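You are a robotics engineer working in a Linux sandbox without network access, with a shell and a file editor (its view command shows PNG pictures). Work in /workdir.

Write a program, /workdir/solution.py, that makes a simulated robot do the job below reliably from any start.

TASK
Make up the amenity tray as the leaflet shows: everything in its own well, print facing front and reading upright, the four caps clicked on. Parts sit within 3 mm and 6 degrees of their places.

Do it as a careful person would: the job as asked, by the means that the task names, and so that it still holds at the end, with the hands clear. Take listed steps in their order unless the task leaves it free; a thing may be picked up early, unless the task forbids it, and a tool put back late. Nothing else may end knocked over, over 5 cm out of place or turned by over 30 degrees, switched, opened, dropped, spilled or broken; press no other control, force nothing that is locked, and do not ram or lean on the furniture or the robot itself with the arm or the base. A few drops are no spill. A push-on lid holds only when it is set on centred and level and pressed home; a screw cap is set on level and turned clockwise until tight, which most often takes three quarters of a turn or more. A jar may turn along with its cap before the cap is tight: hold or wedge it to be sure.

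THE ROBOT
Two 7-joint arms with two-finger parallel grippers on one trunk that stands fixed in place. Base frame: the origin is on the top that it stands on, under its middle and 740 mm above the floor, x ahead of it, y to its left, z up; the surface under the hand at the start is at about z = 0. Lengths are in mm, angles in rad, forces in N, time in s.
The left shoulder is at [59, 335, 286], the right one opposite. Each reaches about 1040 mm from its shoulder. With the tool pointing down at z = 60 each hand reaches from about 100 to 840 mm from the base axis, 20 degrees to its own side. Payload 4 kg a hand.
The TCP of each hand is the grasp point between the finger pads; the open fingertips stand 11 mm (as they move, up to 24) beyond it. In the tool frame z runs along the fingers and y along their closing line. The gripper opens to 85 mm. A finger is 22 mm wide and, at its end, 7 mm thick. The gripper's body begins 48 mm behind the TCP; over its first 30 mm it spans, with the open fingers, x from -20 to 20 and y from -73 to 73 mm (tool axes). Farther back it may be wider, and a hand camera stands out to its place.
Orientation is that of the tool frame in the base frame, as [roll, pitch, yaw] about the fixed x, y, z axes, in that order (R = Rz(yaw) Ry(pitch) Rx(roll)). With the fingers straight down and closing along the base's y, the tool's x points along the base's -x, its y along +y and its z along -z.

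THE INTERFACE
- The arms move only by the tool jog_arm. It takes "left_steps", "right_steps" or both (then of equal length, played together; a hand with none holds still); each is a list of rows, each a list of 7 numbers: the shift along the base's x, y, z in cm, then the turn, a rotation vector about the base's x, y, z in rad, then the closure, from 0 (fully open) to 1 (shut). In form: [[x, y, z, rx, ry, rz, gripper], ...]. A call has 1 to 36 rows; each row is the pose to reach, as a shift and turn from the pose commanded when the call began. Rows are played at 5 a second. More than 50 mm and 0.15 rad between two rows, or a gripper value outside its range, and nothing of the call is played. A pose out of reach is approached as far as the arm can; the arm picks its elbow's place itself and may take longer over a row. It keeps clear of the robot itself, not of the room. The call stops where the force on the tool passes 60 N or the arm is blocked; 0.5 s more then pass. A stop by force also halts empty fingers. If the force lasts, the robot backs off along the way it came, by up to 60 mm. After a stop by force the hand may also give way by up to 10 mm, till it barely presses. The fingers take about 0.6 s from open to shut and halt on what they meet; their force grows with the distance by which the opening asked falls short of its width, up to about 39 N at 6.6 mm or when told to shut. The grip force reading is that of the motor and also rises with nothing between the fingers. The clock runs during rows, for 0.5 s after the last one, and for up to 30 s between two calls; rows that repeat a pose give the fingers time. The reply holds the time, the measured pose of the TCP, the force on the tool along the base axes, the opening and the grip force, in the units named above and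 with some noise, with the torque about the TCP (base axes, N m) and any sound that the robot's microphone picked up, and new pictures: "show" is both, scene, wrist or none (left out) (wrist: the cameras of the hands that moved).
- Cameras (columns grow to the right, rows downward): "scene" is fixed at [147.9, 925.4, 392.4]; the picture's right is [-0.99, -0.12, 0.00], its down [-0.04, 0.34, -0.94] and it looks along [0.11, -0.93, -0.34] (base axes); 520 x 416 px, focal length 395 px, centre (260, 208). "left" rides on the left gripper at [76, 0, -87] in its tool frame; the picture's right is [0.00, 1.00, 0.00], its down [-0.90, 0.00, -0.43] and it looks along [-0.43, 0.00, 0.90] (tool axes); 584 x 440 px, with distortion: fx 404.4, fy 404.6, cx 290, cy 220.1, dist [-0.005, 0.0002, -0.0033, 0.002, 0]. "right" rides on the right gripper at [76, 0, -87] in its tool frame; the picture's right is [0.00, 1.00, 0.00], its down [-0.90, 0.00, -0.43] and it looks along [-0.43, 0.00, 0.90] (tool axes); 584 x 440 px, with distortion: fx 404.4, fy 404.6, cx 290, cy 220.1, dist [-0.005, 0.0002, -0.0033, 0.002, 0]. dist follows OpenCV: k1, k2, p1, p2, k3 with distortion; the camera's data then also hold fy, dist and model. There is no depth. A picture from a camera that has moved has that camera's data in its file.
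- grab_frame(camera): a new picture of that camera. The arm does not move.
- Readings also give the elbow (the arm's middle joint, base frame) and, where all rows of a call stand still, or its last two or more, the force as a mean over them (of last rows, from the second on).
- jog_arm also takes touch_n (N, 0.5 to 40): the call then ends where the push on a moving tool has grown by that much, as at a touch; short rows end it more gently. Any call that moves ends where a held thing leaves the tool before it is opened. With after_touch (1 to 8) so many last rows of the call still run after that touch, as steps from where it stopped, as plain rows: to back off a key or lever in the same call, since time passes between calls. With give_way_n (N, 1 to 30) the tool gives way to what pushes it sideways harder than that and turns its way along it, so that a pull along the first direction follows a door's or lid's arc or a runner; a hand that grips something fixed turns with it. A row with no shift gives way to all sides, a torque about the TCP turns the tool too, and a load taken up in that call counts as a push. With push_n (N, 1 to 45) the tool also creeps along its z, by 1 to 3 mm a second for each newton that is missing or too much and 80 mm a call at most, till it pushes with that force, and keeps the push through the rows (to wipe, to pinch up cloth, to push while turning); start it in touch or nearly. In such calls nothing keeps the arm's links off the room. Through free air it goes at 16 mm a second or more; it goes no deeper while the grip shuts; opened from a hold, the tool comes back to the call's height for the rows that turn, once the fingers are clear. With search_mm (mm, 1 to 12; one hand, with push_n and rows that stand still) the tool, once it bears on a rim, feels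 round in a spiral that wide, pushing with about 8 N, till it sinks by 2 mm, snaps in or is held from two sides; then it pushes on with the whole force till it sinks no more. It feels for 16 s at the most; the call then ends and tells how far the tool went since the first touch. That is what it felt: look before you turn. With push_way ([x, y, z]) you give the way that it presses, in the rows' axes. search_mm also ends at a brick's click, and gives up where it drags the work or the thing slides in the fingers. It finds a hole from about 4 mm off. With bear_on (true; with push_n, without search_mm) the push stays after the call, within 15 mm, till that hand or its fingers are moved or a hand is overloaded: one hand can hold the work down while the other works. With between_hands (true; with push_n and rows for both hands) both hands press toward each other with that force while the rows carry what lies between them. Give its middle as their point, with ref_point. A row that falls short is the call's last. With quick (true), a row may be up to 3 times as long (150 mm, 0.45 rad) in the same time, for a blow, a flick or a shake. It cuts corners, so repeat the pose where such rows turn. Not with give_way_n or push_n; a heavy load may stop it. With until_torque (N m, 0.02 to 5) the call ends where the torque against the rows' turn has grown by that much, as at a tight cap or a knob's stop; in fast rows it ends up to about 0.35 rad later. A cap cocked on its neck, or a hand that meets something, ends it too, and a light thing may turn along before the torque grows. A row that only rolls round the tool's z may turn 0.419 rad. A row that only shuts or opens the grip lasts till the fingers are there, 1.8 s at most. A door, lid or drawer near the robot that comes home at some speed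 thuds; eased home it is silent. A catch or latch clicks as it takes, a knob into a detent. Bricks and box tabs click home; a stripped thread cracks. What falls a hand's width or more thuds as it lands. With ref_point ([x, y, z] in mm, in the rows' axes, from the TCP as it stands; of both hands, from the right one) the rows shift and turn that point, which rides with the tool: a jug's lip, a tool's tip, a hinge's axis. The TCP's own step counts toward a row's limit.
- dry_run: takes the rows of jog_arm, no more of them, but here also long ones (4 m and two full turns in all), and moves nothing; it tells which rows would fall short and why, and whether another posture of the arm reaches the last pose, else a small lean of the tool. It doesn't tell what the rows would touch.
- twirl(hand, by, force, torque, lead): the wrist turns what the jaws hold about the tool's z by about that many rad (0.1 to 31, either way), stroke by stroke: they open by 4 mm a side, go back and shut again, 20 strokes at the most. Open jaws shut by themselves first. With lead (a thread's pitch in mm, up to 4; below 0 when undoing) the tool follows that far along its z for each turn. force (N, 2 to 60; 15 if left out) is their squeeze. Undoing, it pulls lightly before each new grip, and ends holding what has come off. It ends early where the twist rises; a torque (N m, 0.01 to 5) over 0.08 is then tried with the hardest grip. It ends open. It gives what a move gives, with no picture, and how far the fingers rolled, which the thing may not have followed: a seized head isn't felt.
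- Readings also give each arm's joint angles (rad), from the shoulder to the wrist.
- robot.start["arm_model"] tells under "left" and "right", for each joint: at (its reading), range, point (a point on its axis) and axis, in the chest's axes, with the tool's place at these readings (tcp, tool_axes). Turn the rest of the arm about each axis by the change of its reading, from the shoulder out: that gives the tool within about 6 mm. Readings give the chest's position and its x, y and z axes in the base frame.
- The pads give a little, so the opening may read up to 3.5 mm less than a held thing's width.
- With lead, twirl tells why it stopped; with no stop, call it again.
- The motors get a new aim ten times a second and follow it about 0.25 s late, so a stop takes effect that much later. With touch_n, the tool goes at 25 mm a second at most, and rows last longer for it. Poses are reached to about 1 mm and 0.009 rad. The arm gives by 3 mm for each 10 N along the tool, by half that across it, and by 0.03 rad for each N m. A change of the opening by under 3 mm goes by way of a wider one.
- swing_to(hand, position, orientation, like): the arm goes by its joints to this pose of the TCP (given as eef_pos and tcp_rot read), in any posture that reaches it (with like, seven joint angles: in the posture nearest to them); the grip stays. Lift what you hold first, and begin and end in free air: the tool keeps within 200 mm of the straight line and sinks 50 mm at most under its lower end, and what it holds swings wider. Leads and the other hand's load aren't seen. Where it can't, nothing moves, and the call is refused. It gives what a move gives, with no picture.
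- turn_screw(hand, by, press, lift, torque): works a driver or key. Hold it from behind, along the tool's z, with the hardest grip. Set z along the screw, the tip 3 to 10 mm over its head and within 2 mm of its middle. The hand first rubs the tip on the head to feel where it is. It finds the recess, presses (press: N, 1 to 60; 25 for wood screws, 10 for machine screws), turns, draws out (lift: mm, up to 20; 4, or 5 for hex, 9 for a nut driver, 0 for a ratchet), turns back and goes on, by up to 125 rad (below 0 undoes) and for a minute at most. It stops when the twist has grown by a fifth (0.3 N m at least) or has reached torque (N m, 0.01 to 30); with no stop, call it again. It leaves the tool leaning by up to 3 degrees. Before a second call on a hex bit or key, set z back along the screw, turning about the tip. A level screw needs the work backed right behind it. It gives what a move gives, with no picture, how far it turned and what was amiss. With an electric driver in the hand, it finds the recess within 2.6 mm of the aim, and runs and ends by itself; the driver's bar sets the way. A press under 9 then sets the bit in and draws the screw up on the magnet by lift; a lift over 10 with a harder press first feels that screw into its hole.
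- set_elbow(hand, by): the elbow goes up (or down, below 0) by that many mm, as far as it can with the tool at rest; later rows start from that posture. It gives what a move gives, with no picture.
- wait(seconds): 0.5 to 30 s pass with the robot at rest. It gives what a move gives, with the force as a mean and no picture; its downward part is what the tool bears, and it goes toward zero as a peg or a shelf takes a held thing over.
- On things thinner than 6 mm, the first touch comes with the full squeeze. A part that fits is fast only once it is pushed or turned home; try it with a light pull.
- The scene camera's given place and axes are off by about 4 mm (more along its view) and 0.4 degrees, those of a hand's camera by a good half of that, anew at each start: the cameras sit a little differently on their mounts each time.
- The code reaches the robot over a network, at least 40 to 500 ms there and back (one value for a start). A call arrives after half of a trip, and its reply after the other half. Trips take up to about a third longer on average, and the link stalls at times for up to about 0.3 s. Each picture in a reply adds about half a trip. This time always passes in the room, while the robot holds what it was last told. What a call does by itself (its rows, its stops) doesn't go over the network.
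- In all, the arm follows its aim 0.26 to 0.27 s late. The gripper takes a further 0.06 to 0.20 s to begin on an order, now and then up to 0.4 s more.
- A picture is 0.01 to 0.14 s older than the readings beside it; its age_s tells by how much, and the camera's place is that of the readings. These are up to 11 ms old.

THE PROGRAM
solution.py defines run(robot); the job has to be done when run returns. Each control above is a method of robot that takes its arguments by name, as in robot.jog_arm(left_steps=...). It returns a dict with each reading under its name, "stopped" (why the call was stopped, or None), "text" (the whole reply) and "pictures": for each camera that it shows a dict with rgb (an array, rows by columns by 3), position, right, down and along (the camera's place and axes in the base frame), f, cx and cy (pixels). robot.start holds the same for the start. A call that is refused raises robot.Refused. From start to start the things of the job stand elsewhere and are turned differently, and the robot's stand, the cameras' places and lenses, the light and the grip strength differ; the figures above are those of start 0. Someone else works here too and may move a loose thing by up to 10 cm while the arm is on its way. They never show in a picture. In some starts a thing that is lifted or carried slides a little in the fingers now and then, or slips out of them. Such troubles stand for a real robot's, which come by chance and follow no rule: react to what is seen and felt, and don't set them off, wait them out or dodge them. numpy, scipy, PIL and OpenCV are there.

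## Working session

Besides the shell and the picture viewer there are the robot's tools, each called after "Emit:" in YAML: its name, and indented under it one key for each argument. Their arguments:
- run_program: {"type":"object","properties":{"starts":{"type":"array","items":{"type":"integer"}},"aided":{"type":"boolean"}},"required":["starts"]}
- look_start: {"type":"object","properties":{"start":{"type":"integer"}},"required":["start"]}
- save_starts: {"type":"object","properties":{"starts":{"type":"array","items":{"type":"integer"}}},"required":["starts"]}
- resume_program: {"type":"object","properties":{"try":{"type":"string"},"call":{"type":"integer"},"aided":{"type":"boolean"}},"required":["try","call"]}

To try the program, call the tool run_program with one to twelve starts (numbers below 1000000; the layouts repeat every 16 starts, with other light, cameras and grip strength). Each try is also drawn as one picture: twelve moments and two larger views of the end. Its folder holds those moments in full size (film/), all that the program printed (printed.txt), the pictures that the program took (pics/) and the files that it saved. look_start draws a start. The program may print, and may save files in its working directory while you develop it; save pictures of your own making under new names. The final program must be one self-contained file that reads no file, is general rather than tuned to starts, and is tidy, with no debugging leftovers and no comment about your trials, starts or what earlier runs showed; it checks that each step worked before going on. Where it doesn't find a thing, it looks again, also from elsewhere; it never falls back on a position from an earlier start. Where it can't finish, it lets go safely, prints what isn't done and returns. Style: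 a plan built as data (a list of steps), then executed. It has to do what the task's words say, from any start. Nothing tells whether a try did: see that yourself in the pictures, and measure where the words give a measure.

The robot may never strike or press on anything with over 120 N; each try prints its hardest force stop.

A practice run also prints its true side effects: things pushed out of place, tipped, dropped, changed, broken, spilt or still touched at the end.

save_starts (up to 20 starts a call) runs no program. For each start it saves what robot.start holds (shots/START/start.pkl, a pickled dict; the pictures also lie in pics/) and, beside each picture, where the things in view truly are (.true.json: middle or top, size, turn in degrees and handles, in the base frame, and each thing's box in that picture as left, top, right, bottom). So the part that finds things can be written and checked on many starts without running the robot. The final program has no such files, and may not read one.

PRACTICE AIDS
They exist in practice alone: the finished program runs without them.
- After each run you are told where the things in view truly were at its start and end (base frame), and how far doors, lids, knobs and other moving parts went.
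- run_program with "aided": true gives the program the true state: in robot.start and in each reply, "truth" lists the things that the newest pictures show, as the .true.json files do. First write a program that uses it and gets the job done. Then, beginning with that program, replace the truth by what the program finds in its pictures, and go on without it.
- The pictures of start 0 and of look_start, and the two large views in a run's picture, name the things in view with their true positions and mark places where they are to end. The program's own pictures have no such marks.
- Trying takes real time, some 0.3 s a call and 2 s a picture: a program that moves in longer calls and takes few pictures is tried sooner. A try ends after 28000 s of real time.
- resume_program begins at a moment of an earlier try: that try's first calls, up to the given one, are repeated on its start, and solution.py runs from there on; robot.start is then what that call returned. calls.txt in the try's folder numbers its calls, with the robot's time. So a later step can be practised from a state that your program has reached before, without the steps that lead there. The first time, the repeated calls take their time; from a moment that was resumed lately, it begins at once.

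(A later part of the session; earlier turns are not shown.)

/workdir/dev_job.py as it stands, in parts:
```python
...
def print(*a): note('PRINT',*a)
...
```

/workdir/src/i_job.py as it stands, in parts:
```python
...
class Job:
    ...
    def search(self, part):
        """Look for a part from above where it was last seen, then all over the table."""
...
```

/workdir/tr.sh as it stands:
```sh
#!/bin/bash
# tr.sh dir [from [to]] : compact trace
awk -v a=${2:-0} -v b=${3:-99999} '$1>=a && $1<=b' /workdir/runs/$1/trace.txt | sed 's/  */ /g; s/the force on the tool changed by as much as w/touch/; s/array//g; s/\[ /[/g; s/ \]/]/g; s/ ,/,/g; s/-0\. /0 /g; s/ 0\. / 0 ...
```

Emit:
run_program:
  starts: [17,29,21,18,25]
  aided: true

```text
start 17: the program ran to its end; ended at 1072 s after 579 calls; force stops 0; side effects: none; picture: runs/016_start17/film.png
truly, at the start (base frame, mm): amenity tray middle [343.0, -43.0, 9.0], turned -98.0 degrees; little shampoo bottle middle [415.0, 265.0, 36.0], turned -12.0 degrees; little conditioner bottle middle [214.0, 328.0, 36.0], turned 60.0 degrees; little bath gel bottle middle [159.0, 37.0, 36.0], turned 80.0 degrees; little body lotion bottle middle [502.0, 160.0, 36.0], turned -95.0 degrees; tooth glass middle [600.0, -427.0, 43.0], turned 69.0 degrees; tooth glass middle [339.0, -561.0, 43.0], turned -2.0 degrees; blue dental kit middle [361.0, 491.0, 13.0], turned -165.0 degrees; white dental kit middle [539.0, 340.0, 13.0], turned 95.0 degrees; shower cap box middle [519.0, -421.0, 28.0], turned 3.0 degrees; cotton pads box middle [443.0, -366.0, 28.0], turned -109.0 degrees; china soap dish middle [161.0, -241.0, 13.0], turned 107.0 degrees; yellow soap middle [341.0, -405.0, 11.0], turned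 -152.0 degrees; welcome card middle [495.0, -150.0, 38.0], turned -90.0 degrees; little black cap middle [258.0, 213.0, 8.0], turned 88.0 degrees; little black cap middle [465.0, 298.0, 8.0], turned 116.0 degrees
truly, at the end (base frame, mm): amenity tray middle [337.0, -43.0, 9.0], turned -99.0 degrees; little shampoo bottle middle [415.0, 265.0, 36.0], turned -12.0 degrees; little conditioner bottle middle [214.0, 328.0, 36.0], turned 60.0 degrees; little bath gel bottle middle [159.0, 37.0, 36.0], turned 80.0 degrees; little body lotion bottle middle [502.0, 160.0, 36.0], turned -95.0 degrees; tooth glass middle [600.0, -427.0, 43.0], turned 69.0 degrees; tooth glass middle [339.0, -561.0, 43.0], turned -2.0 degrees; white dental kit middle [288.0, 61.0, 25.0], turned -98.0 degrees; shower cap box middle [296.0, -188.0, 34.0], turned -99.0 degrees; cotton pads box middle [255.0, -180.0, 46.0], turned -98.0 degrees; china soap dish middle [161.0, -241.0, 13.0], turned 107.0 degrees; yellow soap middle [341.0, -405.0, 11.0], turned -152.0 degrees; welcome card middle [400.0, -72.0, 47.0], turned -99.0 degrees; little black cap middle [258.0, 213.0, 8.0], turned 88.0 degrees; little black cap middle [317.0, 328.0, 8.0], turned 83.0 degrees; little black cap middle [269.0, 324.0, 8.0], turned 65.0 degrees

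start 29: the program ran to its end; ended at 1018 s after 674 calls; force stops 0; side effects: none; picture: runs/016_start29/film.png
truly, at the start (base frame, mm): amenity tray middle [320.0, 53.0, 9.0], turned -89.0 degrees; little shampoo bottle middle [446.0, 339.0, 36.0], turned 86.0 degrees; little conditioner bottle middle [160.0, 107.0, 36.0], turned 119.0 degrees; little bath gel bottle middle [167.0, 540.0, 36.0], turned -143.0 degrees; little body lotion bottle middle [392.0, 428.0, 36.0], turned 140.0 degrees; tooth glass middle [422.0, -320.0, 43.0], turned -99.0 degrees; tooth glass middle [350.0, -432.0, 43.0], turned -57.0 degrees; blue dental kit middle [480.0, 153.0, 13.0], turned -105.0 degrees; white dental kit middle [218.0, 310.0, 13.0], turned -168.0 degrees; shower cap box middle [325.0, -274.0, 28.0], turned -113.0 degrees; cotton pads box middle [511.0, -243.0, 28.0], turned -66.0 degrees; china soap dish middle [100.0, -167.0, 13.0], turned 73.0 degrees; yellow soap middle [234.0, -340.0, 11.0], turned -13.0 degrees; welcome card middle [504.0, -30.0, 38.0], turned -70.0 degrees; little black cap middle [365.0, 373.0, 8.0], turned 60.0 degrees; little black cap middle [422.0, 481.0, 8.0], turned 98.0 degrees
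truly, at the end (base frame, mm): amenity tray middle [320.0, 52.0, 9.0], turned -89.0 degrees; little shampoo bottle middle [446.0, 339.0, 36.0], turned 86.0 degrees; little conditioner bottle middle [160.0, 107.0, 36.0], turned 119.0 degrees; little body lotion bottle middle [392.0, 428.0, 36.0], turned 140.0 degrees; tooth glass middle [422.0, -320.0, 43.0], turned -99.0 degrees; tooth glass middle [350.0, -432.0, 43.0], turned -57.0 degrees; blue dental kit middle [480.0, 153.0, 13.0], turned -105.0 degrees; white dental kit middle [255.0, 150.0, 19.0], turned -89.0 degrees; shower cap box middle [304.0, -98.0, 34.0], turned -89.0 degrees; cotton pads box middle [254.0, -98.0, 34.0], turned -89.0 degrees; china soap dish middle [100.0, -167.0, 13.0], turned 73.0 degrees; yellow soap middle [234.0, -340.0, 11.0], turned -13.0 degrees; welcome card middle [387.0, 33.0, 41.0], turned -89.0 degrees; little black cap middle [365.0, 373.0, 8.0], turned 60.0 degrees; little black cap middle [422.0, 481.0, 8.0], turned 98.0 degrees; little black cap middle [185.0, 437.0, 8.0], turned 83.0 degrees

start 21: the program ran to its end; ended at 306 s after 178 calls; force stops 0; side effects: kit cotton is still touched; picture: runs/016_start21/film.png
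truly, at the start (base frame, mm): amenity tray middle [320.0, -50.0, 9.0], turned -90.0 degrees; little shampoo bottle middle [670.0, 280.0, 36.0], turned -58.0 degrees; little bath gel bottle middle [420.0, 397.0, 36.0], turned 79.0 degrees; little body lotion bottle middle [181.0, 32.0, 36.0], turned 61.0 degrees; tooth glass middle [461.0, -414.0, 43.0], turned 86.0 degrees; tooth glass middle [544.0, -274.0, 43.0], turned -164.0 degrees; blue dental kit middle [555.0, 370.0, 13.0], turned -107.0 degrees; white dental kit middle [387.0, 246.0, 13.0], turned -134.0 degrees; shower cap box middle [140.0, -418.0, 28.0], turned -107.0 degrees; cotton pads box middle [179.0, -302.0, 28.0], turned -50.0 degrees; china soap dish middle [285.0, -347.0, 13.0], turned -4.0 degrees; yellow soap middle [344.0, -572.0, 11.0], turned -86.0 degrees; welcome card middle [498.0, -163.0, 38.0], turned -100.0 degrees; little black cap middle [260.0, 336.0, 8.0], turned 54.0 degrees; little black cap middle [346.0, 351.0, 8.0], turned 95.0 degrees; little black cap middle [318.0, 434.0, 8.0], turned 121.0 degrees
truly, at the end (base frame, mm): amenity tray middle [321.0, -49.0, 9.0], turned -90.0 degrees; little shampoo bottle middle [670.0, 280.0, 36.0], turned -58.0 degrees; little conditioner bottle middle [188.0, 423.0, 36.0], turned -130.0 degrees; little bath gel bottle middle [420.0, 397.0, 36.0], turned 79.0 degrees; little body lotion bottle middle [181.0, 32.0, 36.0], turned 61.0 degrees; tooth glass middle [461.0, -414.0, 43.0], turned 86.0 degrees; tooth glass middle [544.0, -274.0, 43.0], turned -164.0 degrees; blue dental kit middle [555.0, 370.0, 13.0], turned -107.0 degrees; white dental kit middle [387.0, 246.0, 13.0], turned -134.0 degrees; shower cap box middle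 [140.0, -418.0, 28.0], turned -107.0 degrees; cotton pads box middle [188.0, -647.0, 45.0], turned 0.0 degrees; china soap dish middle [285.0, -347.0, 13.0], turned -4.0 degrees; yellow soap middle [344.0, -572.0, 11.0], turned -86.0 degrees; welcome card middle [387.0, -73.0, 47.0], turned -90.0 degrees; little black cap middle [260.0, 336.0, 8.0], turned 54.0 degrees; little black cap middle [346.0, 351.0, 8.0], turned 95.0 degrees
CRASH TypeError("Arm.settle() missing 1 required positional argument: 'within'")

start 18: the program ran to its end; ended at 1086 s after 609 calls; force stops 0; side effects: none; picture: runs/016_start18/film.png
truly, at the start (base frame, mm): amenity tray middle [320.0, -100.0, 9.0], turned -90.0 degrees; little shampoo bottle middle [304.0, 151.0, 36.0], turned 33.0 degrees; little conditioner bottle middle [479.0, -14.0, 36.0], turned -87.0 degrees; little bath gel bottle middle [413.0, 140.0, 36.0], turned -106.0 degrees; little body lotion bottle middle [162.0, -57.0, 36.0], turned 64.0 degrees; tooth glass middle [532.0, -442.0, 43.0], turned -173.0 degrees; tooth glass middle [109.0, -420.0, 43.0], turned 178.0 degrees; blue dental kit middle [576.0, 182.0, 13.0], turned -161.0 degrees; white dental kit middle [581.0, 358.0, 13.0], turned 152.0 degrees; shower cap box middle [360.0, -376.0, 28.0], turned 124.0 degrees; cotton pads box middle [360.0, -499.0, 28.0], turned -84.0 degrees; china soap dish middle [274.0, -386.0, 13.0], turned -29.0 degrees; yellow soap middle [439.0, -394.0, 11.0], turned 91.0 degrees; welcome card middle [483.0, -177.0, 38.0], turned -99.0 degrees; little black cap middle [244.0, 162.0, 8.0], turned -35.0 degrees; little black cap middle [280.0, 297.0, 8.0], turned 111.0 degrees
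truly, at the end (base frame, mm): amenity tray middle [320.0, -100.0, 9.0], turned -90.0 degrees; little shampoo bottle middle [304.0, 151.0, 36.0], turned 33.0 degrees; little conditioner bottle middle [479.0, -14.0, 36.0], turned -87.0 degrees; little body lotion bottle middle [162.0, -57.0, 36.0], turned 64.0 degrees; tooth glass middle [532.0, -442.0, 43.0], turned -173.0 degrees; tooth glass middle [109.0, -420.0, 43.0], turned 178.0 degrees; blue dental kit middle [576.0, 182.0, 13.0], turned -161.0 degrees; white dental kit middle [257.0, 0.0, 19.0], turned -90.0 degrees; shower cap box middle [302.0, -249.0, 34.0], turned -90.0 degrees; cotton pads box middle [253.0, -252.0, 39.0], turned -90.0 degrees; china soap dish middle [274.0, -386.0, 13.0], turned -29.0 degrees; yellow soap middle [439.0, -394.0, 11.0], turned 91.0 degrees; little black cap middle [244.0, 162.0, 8.0], turned -35.0 degrees; little black cap middle [280.0, 297.0, 8.0], turned 111.0 degrees; card block middle [482.0, -176.0, 7.0], turned -99.0 degrees; leaflet middle [637.0, -96.0, 133.0], turned -90.0 degrees

start 25: the program ran to its end; ended at 888 s after 505 calls; force stops 0; side effects: none; picture: runs/016_start25/film.png
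truly, at the start (base frame, mm): amenity tray middle [276.0, -83.0, 9.0], turned -100.0 degrees; little shampoo bottle middle [501.0, -17.0, 36.0], turned -96.0 degrees; little conditioner bottle middle [368.0, 189.0, 36.0], turned 178.0 degrees; little bath gel bottle middle [209.0, 307.0, 36.0], turned 10.0 degrees; little body lotion bottle middle [357.0, 405.0, 36.0], turned 48.0 degrees; tooth glass middle [434.0, -373.0, 43.0], turned 126.0 degrees; tooth glass middle [574.0, -351.0, 43.0], turned 41.0 degrees; blue dental kit middle [597.0, 277.0, 13.0], turned 121.0 degrees; white dental kit middle [495.0, 104.0, 13.0], turned -92.0 degrees; shower cap box middle [470.0, -598.0, 28.0], turned 39.0 degrees; cotton pads box middle [301.0, -452.0, 28.0], turned 44.0 degrees; china soap dish middle [199.0, -377.0, 13.0], turned 158.0 degrees; yellow soap middle [226.0, -542.0, 11.0], turned -161.0 degrees; welcome card middle [446.0, -165.0, 38.0], turned -99.0 degrees; little black cap middle [404.0, 341.0, 8.0], turned 104.0 degrees; little black cap middle [277.0, 301.0, 8.0], turned 82.0 degrees
truly, at the end (base frame, mm): amenity tray middle [275.0, -84.0, 9.0], turned -101.0 degrees; little shampoo bottle middle [501.0, -17.0, 36.0], turned -96.0 degrees; little conditioner bottle middle [368.0, 189.0, 36.0], turned 178.0 degrees; little bath gel bottle middle [209.0, 307.0, 36.0], turned 10.0 degrees; little body lotion bottle middle [357.0, 405.0, 36.0], turned 48.0 degrees; tooth glass middle [434.0, -373.0, 43.0], turned 126.0 degrees; tooth glass middle [574.0, -351.0, 43.0], turned 41.0 degrees; blue dental kit middle [597.0, 277.0, 13.0], turned 121.0 degrees; white dental kit middle [232.0, 31.0, 25.0], turned -101.0 degrees; shower cap box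 middle [216.0, -226.0, 30.0], turned -101.0 degrees; cotton pads box middle [176.0, -219.0, 35.0], turned -101.0 degrees; china soap dish middle [199.0, -377.0, 13.0], turned 158.0 degrees; yellow soap middle [226.0, -542.0, 11.0], turned -161.0 degrees; welcome card middle [336.0, -116.0, 41.0], turned -101.0 degrees; little black cap middle [333.0, 259.0, 8.0], turned 99.0 degrees; card block middle [445.0, -165.0, 7.0], turned -99.0 degrees
```

```bash
cd /workdir && grep -h "CRASH\| T \|Error" runs/016*/trace.txt | cut -c1-200 | head; grep -h TRIAL runs/016_start17/trace.txt runs/016_start29/trace.txt | sed 's/.*TRIAL //; s/  */ /g' | cut -c1-130 | head -70
```

```text
 175  35 T the right hand has no clear way
 178  36 CRASH Traceback (most recent call last):
TypeError: Arm.settle() missing 1 required positional argument: 'within'
welcome card - [0.1 0.3] n 9 [-0.2 -0.1] [-0.1 -0.2] h -0.10 -0.10 True dt 2.30 0.00 tilt 0 z 0.00 w 2.80
welcome card s3 [ 0.2 -0.2] n 9 [-0.1 -0.1] [-0.7 -0.4] h 11.60 0.00 True dt 1.40 3.90 tilt 0 z 0.00 w 2.80
welcome card rub [0.8 0.8] n 3 [0.1 0.2] [0.5 0.3] h 11.60 -0.40 True dt 1.40 12.40 tilt 0 z 0.00 w 2.80
welcome card s8 [ 0.7 -0.5] n 7 [-0.4 -0.4] [-0.2 -0.2] h 12.30 -0.00 True dt 1.40 2.70 tilt 1 z 0.00 w 2.80
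welcome card s3 [0.3 0.1] n 6 [-0. -0.1] [-0.2 -0.2] h 11.10 0.10 True dt 1.40 4.90 tilt 0 z 0.00 w 2.80
welcome card rub [ 1.1 -0.1] n 2 [ 0.1 -0.1] [-0.3 -0.4] h 12.00 0.00 True dt 1.50 5.50 tilt 1 z 0.00 w 2.80
welcome card s8 [-0.2 0.3] n 3 [-0.1 -0.2] [-0.1 -0.2] h 11.40 4.40 True dt 1.50 17.40 tilt 13 z 6.00 w 3.30
cotton pads box s8 [-0.5 1.1] n 3 [ 0.3 -0. ] [ 0.6 -0.3] h 11.80 -0.50 True dt 1.70 12.70 tilt 2 z 1.00 w 19.50
cotton pads box - [-0.3 0.8] n 6 [-0.3 -0.1] [-0.6 0.5] h -1.10 -1.10 True dt 3.00 0.00 tilt 1 z 0.00 w 19.50
cotton pads box rub [0.8 1. ] n 5 [0.2 0.2] [0.2 0.3] h 10.20 2.30 True dt 1.80 5.50 tilt 1 z 3.00 w 19.50
cotton pads box - [0.6 1. ] n 4 [ 0.1 -0.1] [-0. -0.2] h -0.90 -0.90 True dt 2.90 0.00 tilt 0 z 0.00 w 19.50
cotton pads box - [-0.5 0.8] n 11 [0.2 0. ] [0.4 0.6] h -1.00 -1.00 True dt 3.00 0.00 tilt 0 z 0.00 w 19.50
cotton pads box - [-0.4 -0.4] n 8 [0. 0.3] [0.6 0.4] h -0.80 -0.80 True dt 3.10 0.00 tilt 0 z 0.00 w 19.50
cotton pads box - [-0.1 -0.8] n 3 [-0.3 -0.1] [ 0.4 -0.2] h -0.90 -0.90 True dt 3.10 0.00 tilt 0 z 0.00 w 19.50
cotton pads box s3 [0.8 0.3] n 8 [-0.2 0.1] [-0.1 0.1] h 9.80 -0.80 True dt 1.60 10.60 tilt 1 z 0.00 w 19.50
cotton pads box - [0.2 1. ] n 4 [-0. -0.2] [ 0.2 -0.4] h -0.80 -0.80 True dt 3.00 0.00 tilt 0 z 0.00 w 19.50
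cotton pads box s8 [ 0.5 -1.1] n 8 [-0.2 0.3] [0.2 0.2] h 9.70 -1.20 True dt 1.80 11.60 tilt 1 z 1.00 w 19.50
cotton pads box s3 [ 0.1 -0.2] n 2 [0.1 0.3] [-0.2 -0.3] h 9.60 -1.20 True dt 1.90 19.60 tilt 0 z 0.00 w 19.50
cotton pads box rub [-0.2 -0.4] n 4 [0.2 0.4] [-0.4 0.9] h 10.70 10.60 True dt 1.80 10.40 tilt 0 z 12.00 w 19.70
cotton pads box s8 [-1. 0.4] n 6 [-0.1 0.2] [-0.3 -1. ] h 10.70 9.90 True dt 1.60 17.30 tilt 0 z 12.00 w 19.70
cotton pads box s3 [ 0.7 -1. ] n 9 [0.1 0.6] [-0. 0.8] h 10.10 10.10 True dt 1.80 17.30 tilt 1 z 12.00 w 19.70
cotton pads box rub [-1. -0.4] n 10 [-0.3 -0.1] [-0.5 0. ] h 10.00 9.80 True dt 1.80 10.40 tilt 0 z 12.00 w 19.70
cotton pads box s8 [ 0.8 -1.3] n 6 [ 0.2 -0. ] [-0.5 -0.6] h 9.90 -2.30 True dt 1.80 7.60 tilt 0 z 0.00 w 19.70
cotton pads box s3 [-1.1 -0.5] n 3 [0.1 0.2] [ 0.5 -0.1] h 9.60 9.60 True dt 1.90 17.30 tilt 0 z 12.00 w 19.70
cotton pads box rub [-0.3 1. ] n 9 [0.3 0.2] [-0.2 1.1] h 9.90 9.50 True dt 1.80 10.40 tilt 0 z 12.00 w 19.70
shower cap box s8 [ 1.2 -0.8] n 6 [-0. -0.2] [-0.4 0.2] h 11.90 -3.90 True dt 1.60 18.10 tilt 0 z 0.00 w 51.20
shower cap box s3 [-0.3 -0.5] n 8 [-0.3 -0. ] [0.3 0.3] h 11.60 0.70 True dt 1.60 19.40 tilt 0 z 0.00 w 51.10
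shower cap box rub [-0.4 -0.9] n 6 [0.3 0.3] [0.6 0.3] h 12.70 0.40 True dt 1.60 12.40 tilt 1 z 0.00 w 51.10
shower cap box s8 [0.3 0.1] n 4 [0.1 0. ] [0.6 0.3] h 11.60 -3.10 True dt 1.60 18.00 tilt 0 z 0.00 w 51.10
shower cap box s3 [-1.3 -0.4] n 4 [-0.3 0.2] [0. 0.1] h 10.70 -0.60 True dt 1.80 4.20 tilt 0 z 0.00 w 51.20
shower cap box rub [-1. -1.] n 5 [-0. -0.4] [ 0.2 -0.4] h 10.10 -0.80 True dt 1.80 5.50 tilt 0 z 0.00 w 51.20
shower cap box - [-1.1 -0.5] n 6 [-0.2 -0.5] [-0.4 -0.3] h -0.70 -0.70 True dt 2.90 0.00 tilt 0 z 0.00 w 51.20
shower cap box s3 [-0.2 0.8] n 3 [0.1 0.1] [ 0.5 -0.2] h 10.50 -0.60 True dt 1.60 3.90 tilt 0 z 0.00 w 51.20
shower cap box rub [-0.1 0.3] n 10 [-0.6 -0.3] [-0.7 -0.3] h 10.50 -0.80 True dt 1.70 5.50 tilt 0 z 0.00 w 51.40
shower cap box s8 [0.2 1.1] n 8 [-0.3 -0.1] [ 0.2 -0.2] h 10.70 -1.30 True dt 1.90 2.90 tilt 0 z 0.00 w 50.90
shower cap box s3 [0.8 0.7] n 3 [0.4 0.2] [ 0.3 -0.1] h 9.80 -1.30 True dt 1.70 4.00 tilt 0 z 0.00 w 50.90
shower cap box rub [-1. 1.1] n 5 [0.1 0.1] [0.5 0.1] h 10.10 1.80 True dt 1.80 9.00 tilt 0 z 3.00 w 50.90
shower cap box - [0. 0.3] n 5 [-0.4 0.2] [ 0.3 -0.1] h -1.10 -1.10 True dt 3.00 0.00 tilt 1 z 0.00 w 50.90
shower cap box s3 [ 0. -0.5] n 4 [-0.1 0.1] [ 0.1 -0.3] h 9.80 -1.40 True dt 1.70 19.50 tilt 3 z 1.00 w 50.90
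shower cap box - [-0.9 0.8] n 12 [ 0.1 -0. ] [-0.1 0.1] h -0.10 -0.10 True dt 2.70 0.00 tilt 0 z 0.00 w 51.20
shower cap box - [ 0.4 -0.1] n 3 [0. 0.2] [-0.3 0.4] h -0.20 -0.20 True dt 2.80 0.00 tilt 0 z 0.00 w 51.20
shower cap box s3 [-1.1 -0.4] n 5 [0.2 0.1] [0.5 0.1] h 11.00 -0.20 True dt 1.70 20.00 tilt 5 z 1.00 w 51.60
shower cap box - [ 0.7 -0.6] n 6 [-0.1 -0. ] [-0.4 0.6] h 0.10 0.10 True dt 2.90 0.00 tilt 0 z 0.00 w 51.60
white dental kit s8 [-0.9 -0.9] n 9 [-0.3 -0.6] [-0.2 -0.3] h 10.40 -2.00 True dt 1.60 7.60 tilt 0 z 0.00 w 23.60
white dental kit s3 [-1.3 -0.7] n 3 [-0.2 -0.2] [ 0.1 -0.4] h 10.10 9.90 True dt 1.50 17.30 tilt 0 z 12.00 w 23.60
white dental kit rub [ 0. -1.1] n 6 [ 0.2 -0. ] [ 0. -0.1] h 9.60 9.70 True dt 1.70 10.40 tilt 0 z 12.00 w 23.60
white dental kit s8 [-1.1 0.9] n 6 [-0.3 0.4] [ 0.2 -0.5] h 9.60 4.30 True dt 1.70 6.90 tilt 4 z 6.00 w 23.60
welcome card s8 [-1.2 0.4] n 3 [ 0.4 -0.2] [0.2 0. ] h 11.40 -0.40 True dt 1.50 7.40 tilt 2 z 0.00 w 2.80
welcome card s3 [1. 0.7] n 2 [0.2 0.3] [-0.4 0.7] h 11.20 -0.60 True dt 1.30 5.60 tilt 0 z 0.00 w 2.80
welcome card rub [ 0.3 -0.9] n 4 [-0.2 0.1] [ 0.2 -0.1] h 10.90 -0.90 True dt 1.40 5.50 tilt 0 z 0.00 w 2.80
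welcome card s8 [-0.6 -0.3] n 7 [ 0.2 -0.1] [ 0.2 -0.2] h 10.80 -0.90 True dt 1.40 17.80 tilt 1 z 0.00 w 3.10
welcome card - [-0.6 -0.5] n 8 [ 0.3 -0.1] [ 0.8 -0.1] h -1.10 -1.10 True dt 2.40 0.00 tilt 0 z 0.00 w 2.90
welcome card - [-0.6 0.9] n 3 [-0.3 -0.3] [-0.3 0.1] h -0.80 -0.80 True dt 2.40 0.00 tilt 0 z 0.00 w 2.90
welcome card s8 [0.9 1. ] n 4 [0.4 0.1] [0.3 0. ] h 11.10 -0.90 True dt 1.50 4.80 tilt 1 z 0.00 w 2.90
welcome card s3 [-1.1 -0.2] n 4 [ 0. -0.4] [-0.2 -0.1] h 11.10 -1.00 True dt 1.60 3.90 tilt 0 z 0.00 w 2.90
welcome card - [-0.3 0.7] n 3 [ 0.2 -0.2] [-0. 0.1] h -1.00 -1.00 True dt 2.40 0.00 tilt 0 z 0.00 w 2.90
welcome card s8 [-1. 0.5] n 5 [ 0.4 -0.3] [ 0.3 -0.2] h 11.10 -1.00 True dt 1.50 4.80 tilt 1 z 0.00 w 2.90
welcome card s3 [ 0.1 -0.6] n 4 [0.2 0. ] [-0.2 -0.5] h 10.90 -0.80 True dt 1.30 5.00 tilt 0 z 0.00 w 2.90
welcome card - [-0.9 0.6] n 3 [0.2 0. ] [0.2 0.1] h -1.00 -1.00 True dt 2.50 0.00 tilt 0 z 0.00 w 2.90
welcome card s8 [1.2 1.2] n 3 [ 0.3 -0.2] [-0. -0.6] h 10.80 -1.10 True dt 1.50 7.20 tilt 1 z 0.00 w 2.90
welcome card s3 [0.4 1.2] n 6 [ 0.1 -0. ] [0.1 0.2] h 11.00 -1.10 True dt 1.40 5.60 tilt 1 z 0.00 w 2.90
welcome card rub [0.3 1.1] n 5 [0.4 0.1] [ 1.1 -0.2] h 11.00 10.70 True dt 1.40 10.30 tilt 0 z 12.00 w 2.90
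welcome card - [-0.1 -0. ] n 2 [ 0.3 -0.1] [-0.2 -0.4] h -0.80 -0.80 True dt 2.30 0.00 tilt 0 z 0.00 w 2.90
welcome card s3 [0.1 0.8] n 2 [-0.1 0.2] [0.1 0.6] h 11.10 -1.00 True dt 1.60 5.70 tilt 1 z 0.00 w 2.90
welcome card rub [-0.8 0.6] n 4 [0.1 0. ] [0.4 0.6] h 11.00 -1.00 True dt 1.50 5.50 tilt 0 z 0.00 w 2.90
cotton pads box s8 [0.9 0.1] n 8 [ 0.1 -0.6] [-0.5 -0.2] h 10.70 -1.40 True dt 1.70 18.20 tilt 0 z 0.00 w 19.40
cotton pads box s3 [-0.9 0.1] n 9 [-0.2 0.4] [-0.5 0.7] h 10.40 -1.00 True dt 1.60 5.30 tilt 0 z 0.00 w 19.40
cotton pads box rub [-1.3 1. ] n 8 [-0.3 0.6] [ 0.1 -0.3] h 10.20 -1.30 True dt 1.60 12.30 tilt 1 z 0.00 w 19.40
cotton pads box s8 [-0.7 0.1] n 5 [-0.2 -0.1] [ 0.2 -0.5] h 9.80 -1.30 True dt 1.80 2.70 tilt 0 z 0.00 w 19.40
cotton pads box s3 [ 0.1 -1.1] n 7 [0.3 0.1] [0.4 0.6] h 9.90 -1.20 True dt 1.70 5.30 tilt 1 z 0.00 w 19.40
```

```bash
cd /workdir; cat > /tmp/b.py <<'E'
import glob,re,numpy as np
from collections import Counter
C=Counter();M=[];bad=[]
for d in sorted(glob.glob('runs/016*')):
  for l in open(d+'/trace.txt'):
    m=re.search(r'TRIAL (.*) (\S+) \[(.*?)\] n (\d+) \[(.*?)\] \[(.*?)\] h (\S+) (\S+) .* dt \S+ (\S+) tilt (\d+) z (\S+)',l)
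    if not m: continue
    n,mode,off,k,m0,m1,h1,h2,dt,t,z=m.groups(); t=int(t); z=float(z)
    o='pivot' if t>=3 and z>2 or t>6 else 'rim' if z>8 else 'in'; C[n.split()[0],mode,o]+=1; M.append(np.array(m1.split(),float))
    if o=='pivot': bad.append((d[9:],n,mode,off,h1,h2,dt,t,z))
for n in('welcome','cotton','shower','white'): print(n,{m:[C[n,m,o] for o in('in','rim','pivot')] for m in('-','s8','s3','rub')})
print(np.sqrt(np.mean(np.square(M))));[print(b) for b in bad]
E
python3 /tmp/b.py; ./tr.sh 016_start21 150 178 | cut -c1-180 | tail -14
```

```text
welcome {'-': [22, 0, 0], 's8': [13, 0, 2], 's3': [18, 0, 0], 'rub': [11, 5, 0]}
cotton {'-': [28, 0, 0], 's8': [8, 1, 1], 's3': [8, 2, 0], 'rub': [10, 3, 0]}
shower {'-': [40, 0, 0], 's8': [5, 0, 1], 's3': [10, 0, 0], 'rub': [7, 1, 0]}
white {'-': [36, 0, 0], 's8': [4, 0, 1], 's3': [2, 1, 1], 'rub': [2, 1, 0]}
0.4071341262057401
('start17', 'welcome card', 's8', '-0.2  0.3', '11.40', '4.40', '17.40', 13, 6.0)
('start17', 'white dental kit', 's8', '-1.1  0.9', '9.60', '4.30', '6.90', 4, 6.0)
('start18', 'cotton pads box', 's8', '0.3 0.6', '11.50', '6.50', '9.00', 8, 9.0)
('start21', 'welcome card', 's8', '0.2 0.1', '11.50', '3.90', '17.20', 16, 6.0)
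('start25', 'shower cap box', 's8', '1.4 0.8', '12.30', '6.00', '17.30', 7, 11.0)
('start25', 'white dental kit', 's3', '-1.  -0.9', '4.00', '4.10', '4.90', 4, 6.0)
 161 35 sight1.5 moved [0.27 0.16 -0.15] mark 0.00 sup 0.90 TRUE-EST [-1. 1.1 0.] yaw 0.2 tilt 0
 164 35 dry no [-0.454, 0.695, 0.073, 2.332, -0.363, 0.911, 0.003] int 4 at its end (1 is at the shoulder); short by 35.0 mm and 0.0 rad; no clear posture reaches the last pose fro
 165 35 dry no [-0.454, 0.695, 0.073, 2.332, -0.363, 0.911, 0.003] int 4 at its end (1 is at the shoulder); short by 34.0 mm and 0.0 rad; no clear posture reaches the last pose fro
 166 35 dry no [-0.454, 0.695, 0.073, 2.332, -0.363, 0.911, 0.003] int 4 at its end (1 is at the shoulder); short by 34.0 mm and 0.0 rad; no clear posture reaches the last pose fro
 167 35 dry no [-0.454, 0.695, 0.073, 2.332, -0.363, 0.911, 0.003] int 4 at its end (1 is at the shoulder); short by 35.0 mm and 0.0 rad; no clear posture reaches the last pose fro
 168 35 dry no [-0.454, 0.695, 0.073, 2.332, -0.363, 0.911, 0.003] int 4 at its end (1 is at the shoulder); short by 35.0 mm and 0.0 rad; no clear posture reaches the last pose fro
 171 35 dry no [-0.819, 0.178, -0.042, 1.587, 0.014, 1.377, 2.019] int 4 at its end (1 is at the shoulder); short by 54.0 mm and 0.0 rad; no clear posture reaches the last pose fro
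 172 35 dry no [-0.819, 0.178, -0.042, 1.587, 0.014, 1.377, 2.019] int 4 at its end (1 is at the shoulder); short by 52.0 mm and 0.0 rad; no clear posture reaches the last pose fro
 173 35 dry no [-0.819, 0.178, -0.042, 1.587, 0.014, 1.377, 2.019] int 4 at its end (1 is at the shoulder); short by 54.0 mm and 0.0 rad; no clear posture reaches the last pose fro
 174 35 dry no [-0.819, 0.178, -0.042, 1.587, 0.014, 1.377, 2.019] int 4 at its end (1 is at the shoulder); short by 43.0 mm and 0.0 rad; no clear posture reaches the last pose fro
 175 35 dry no [-0.819, 0.178, -0.042, 1.587, 0.014, 1.377, 2.019] int 4 at its end (1 is at the shoulder); short by 54.0 mm and 0.0 rad; no clear posture reaches the last pose fro
 175 35 T the right hand has no clear way
 177 36 load [-0.58 -0.43 -0.2 -0.01 0.61 -0.06] sup 0.99 w 19.50 TRUE-EST [-0.6 0.8 -0.3] yaw -0.2 tilt 1
 178 36 CRASH Traceback (most recent call last):
```

```bash
cd /workdir && ls && wc -l src/*.py && cat mk.sh ed.py tr.sh pr.sh
```

```text
cam0.py
dev_common.py
dev_drop.py
dev_job.py
dev_photo.py
e1.py
e2.py
e3.py
e4.py
e5.py
e6.py
e7.py
e8.py
ed.py
lib0.py
logs.py
mk.sh
mont.py
off.py
pics
pr.sh
rooms.pkl
runs
shots
sim.py
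solution.py
src
start0
tr.sh
v
  189 src/a_head.py
  215 src/b_things.py
  140 src/c_view.py
  130 src/d_fit.py
  162 src/e_find.py
   51 src/e_print.py
  164 src/f_arm.py
  112 src/g_plan.py
  150 src/h_room.py
  378 src/i_job.py
 1691 total
#!/bin/bash
# mk.sh [dev files...] : build solution.py
cd /workdir; cat src/*.py "$@" > solution.py
def sub(f,*pairs):
    import glob
    f=(glob.glob('/workdir/src/'+f+'*') or [f])[0]
    s=open(f).read()
    for a,b in zip(pairs[::2],pairs[1::2]):
        assert s.count(a)==1,(f,a,s.count(a))
        s=s.replace(a,b)
    open(f,'w').write(s)
def between(f,a,b,new):
    import glob
    f=(glob.glob('/workdir/src/'+f+'*') or [f])[0]
    s=open(f).read(); assert s.count(a)==1,(f,a,s.count(a)); i=s.index(a); j=s.index(b,i+1) if b else len(s)
    open(f,'w').write(s[:i]+new+s[j:])
#!/bin/bash
# tr.sh dir [from [to]] : compact trace
awk -v a=${2:-0} -v b=${3:-99999} '$1>=a && $1<=b' /workdir/runs/$1/trace.txt | sed 's/  */ /g; s/the force on the tool changed by as much as w/touch/; s/array//g; s/\[ /[/g; s/ \]/]/g; s/ ,/,/g; s/-0\. /0 /g; s/ 0\. / 0 /g; s/ 0\. / 0 /g' | cut -c1-200
#!/bin/bash
# pr.sh 012 : troubles of a batch
for d in /workdir/runs/$1_*; do b=$(basename $d); echo "## $b"; /workdir/tr.sh $b | grep -E "PRINT|CRASH" | grep -v "made up" | sed 's/PRINT //' | cut -c1-140 | uniq -c -f2 | sed 's/^ *1 //; s/^ *//' | head -${2:-14}; done
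```

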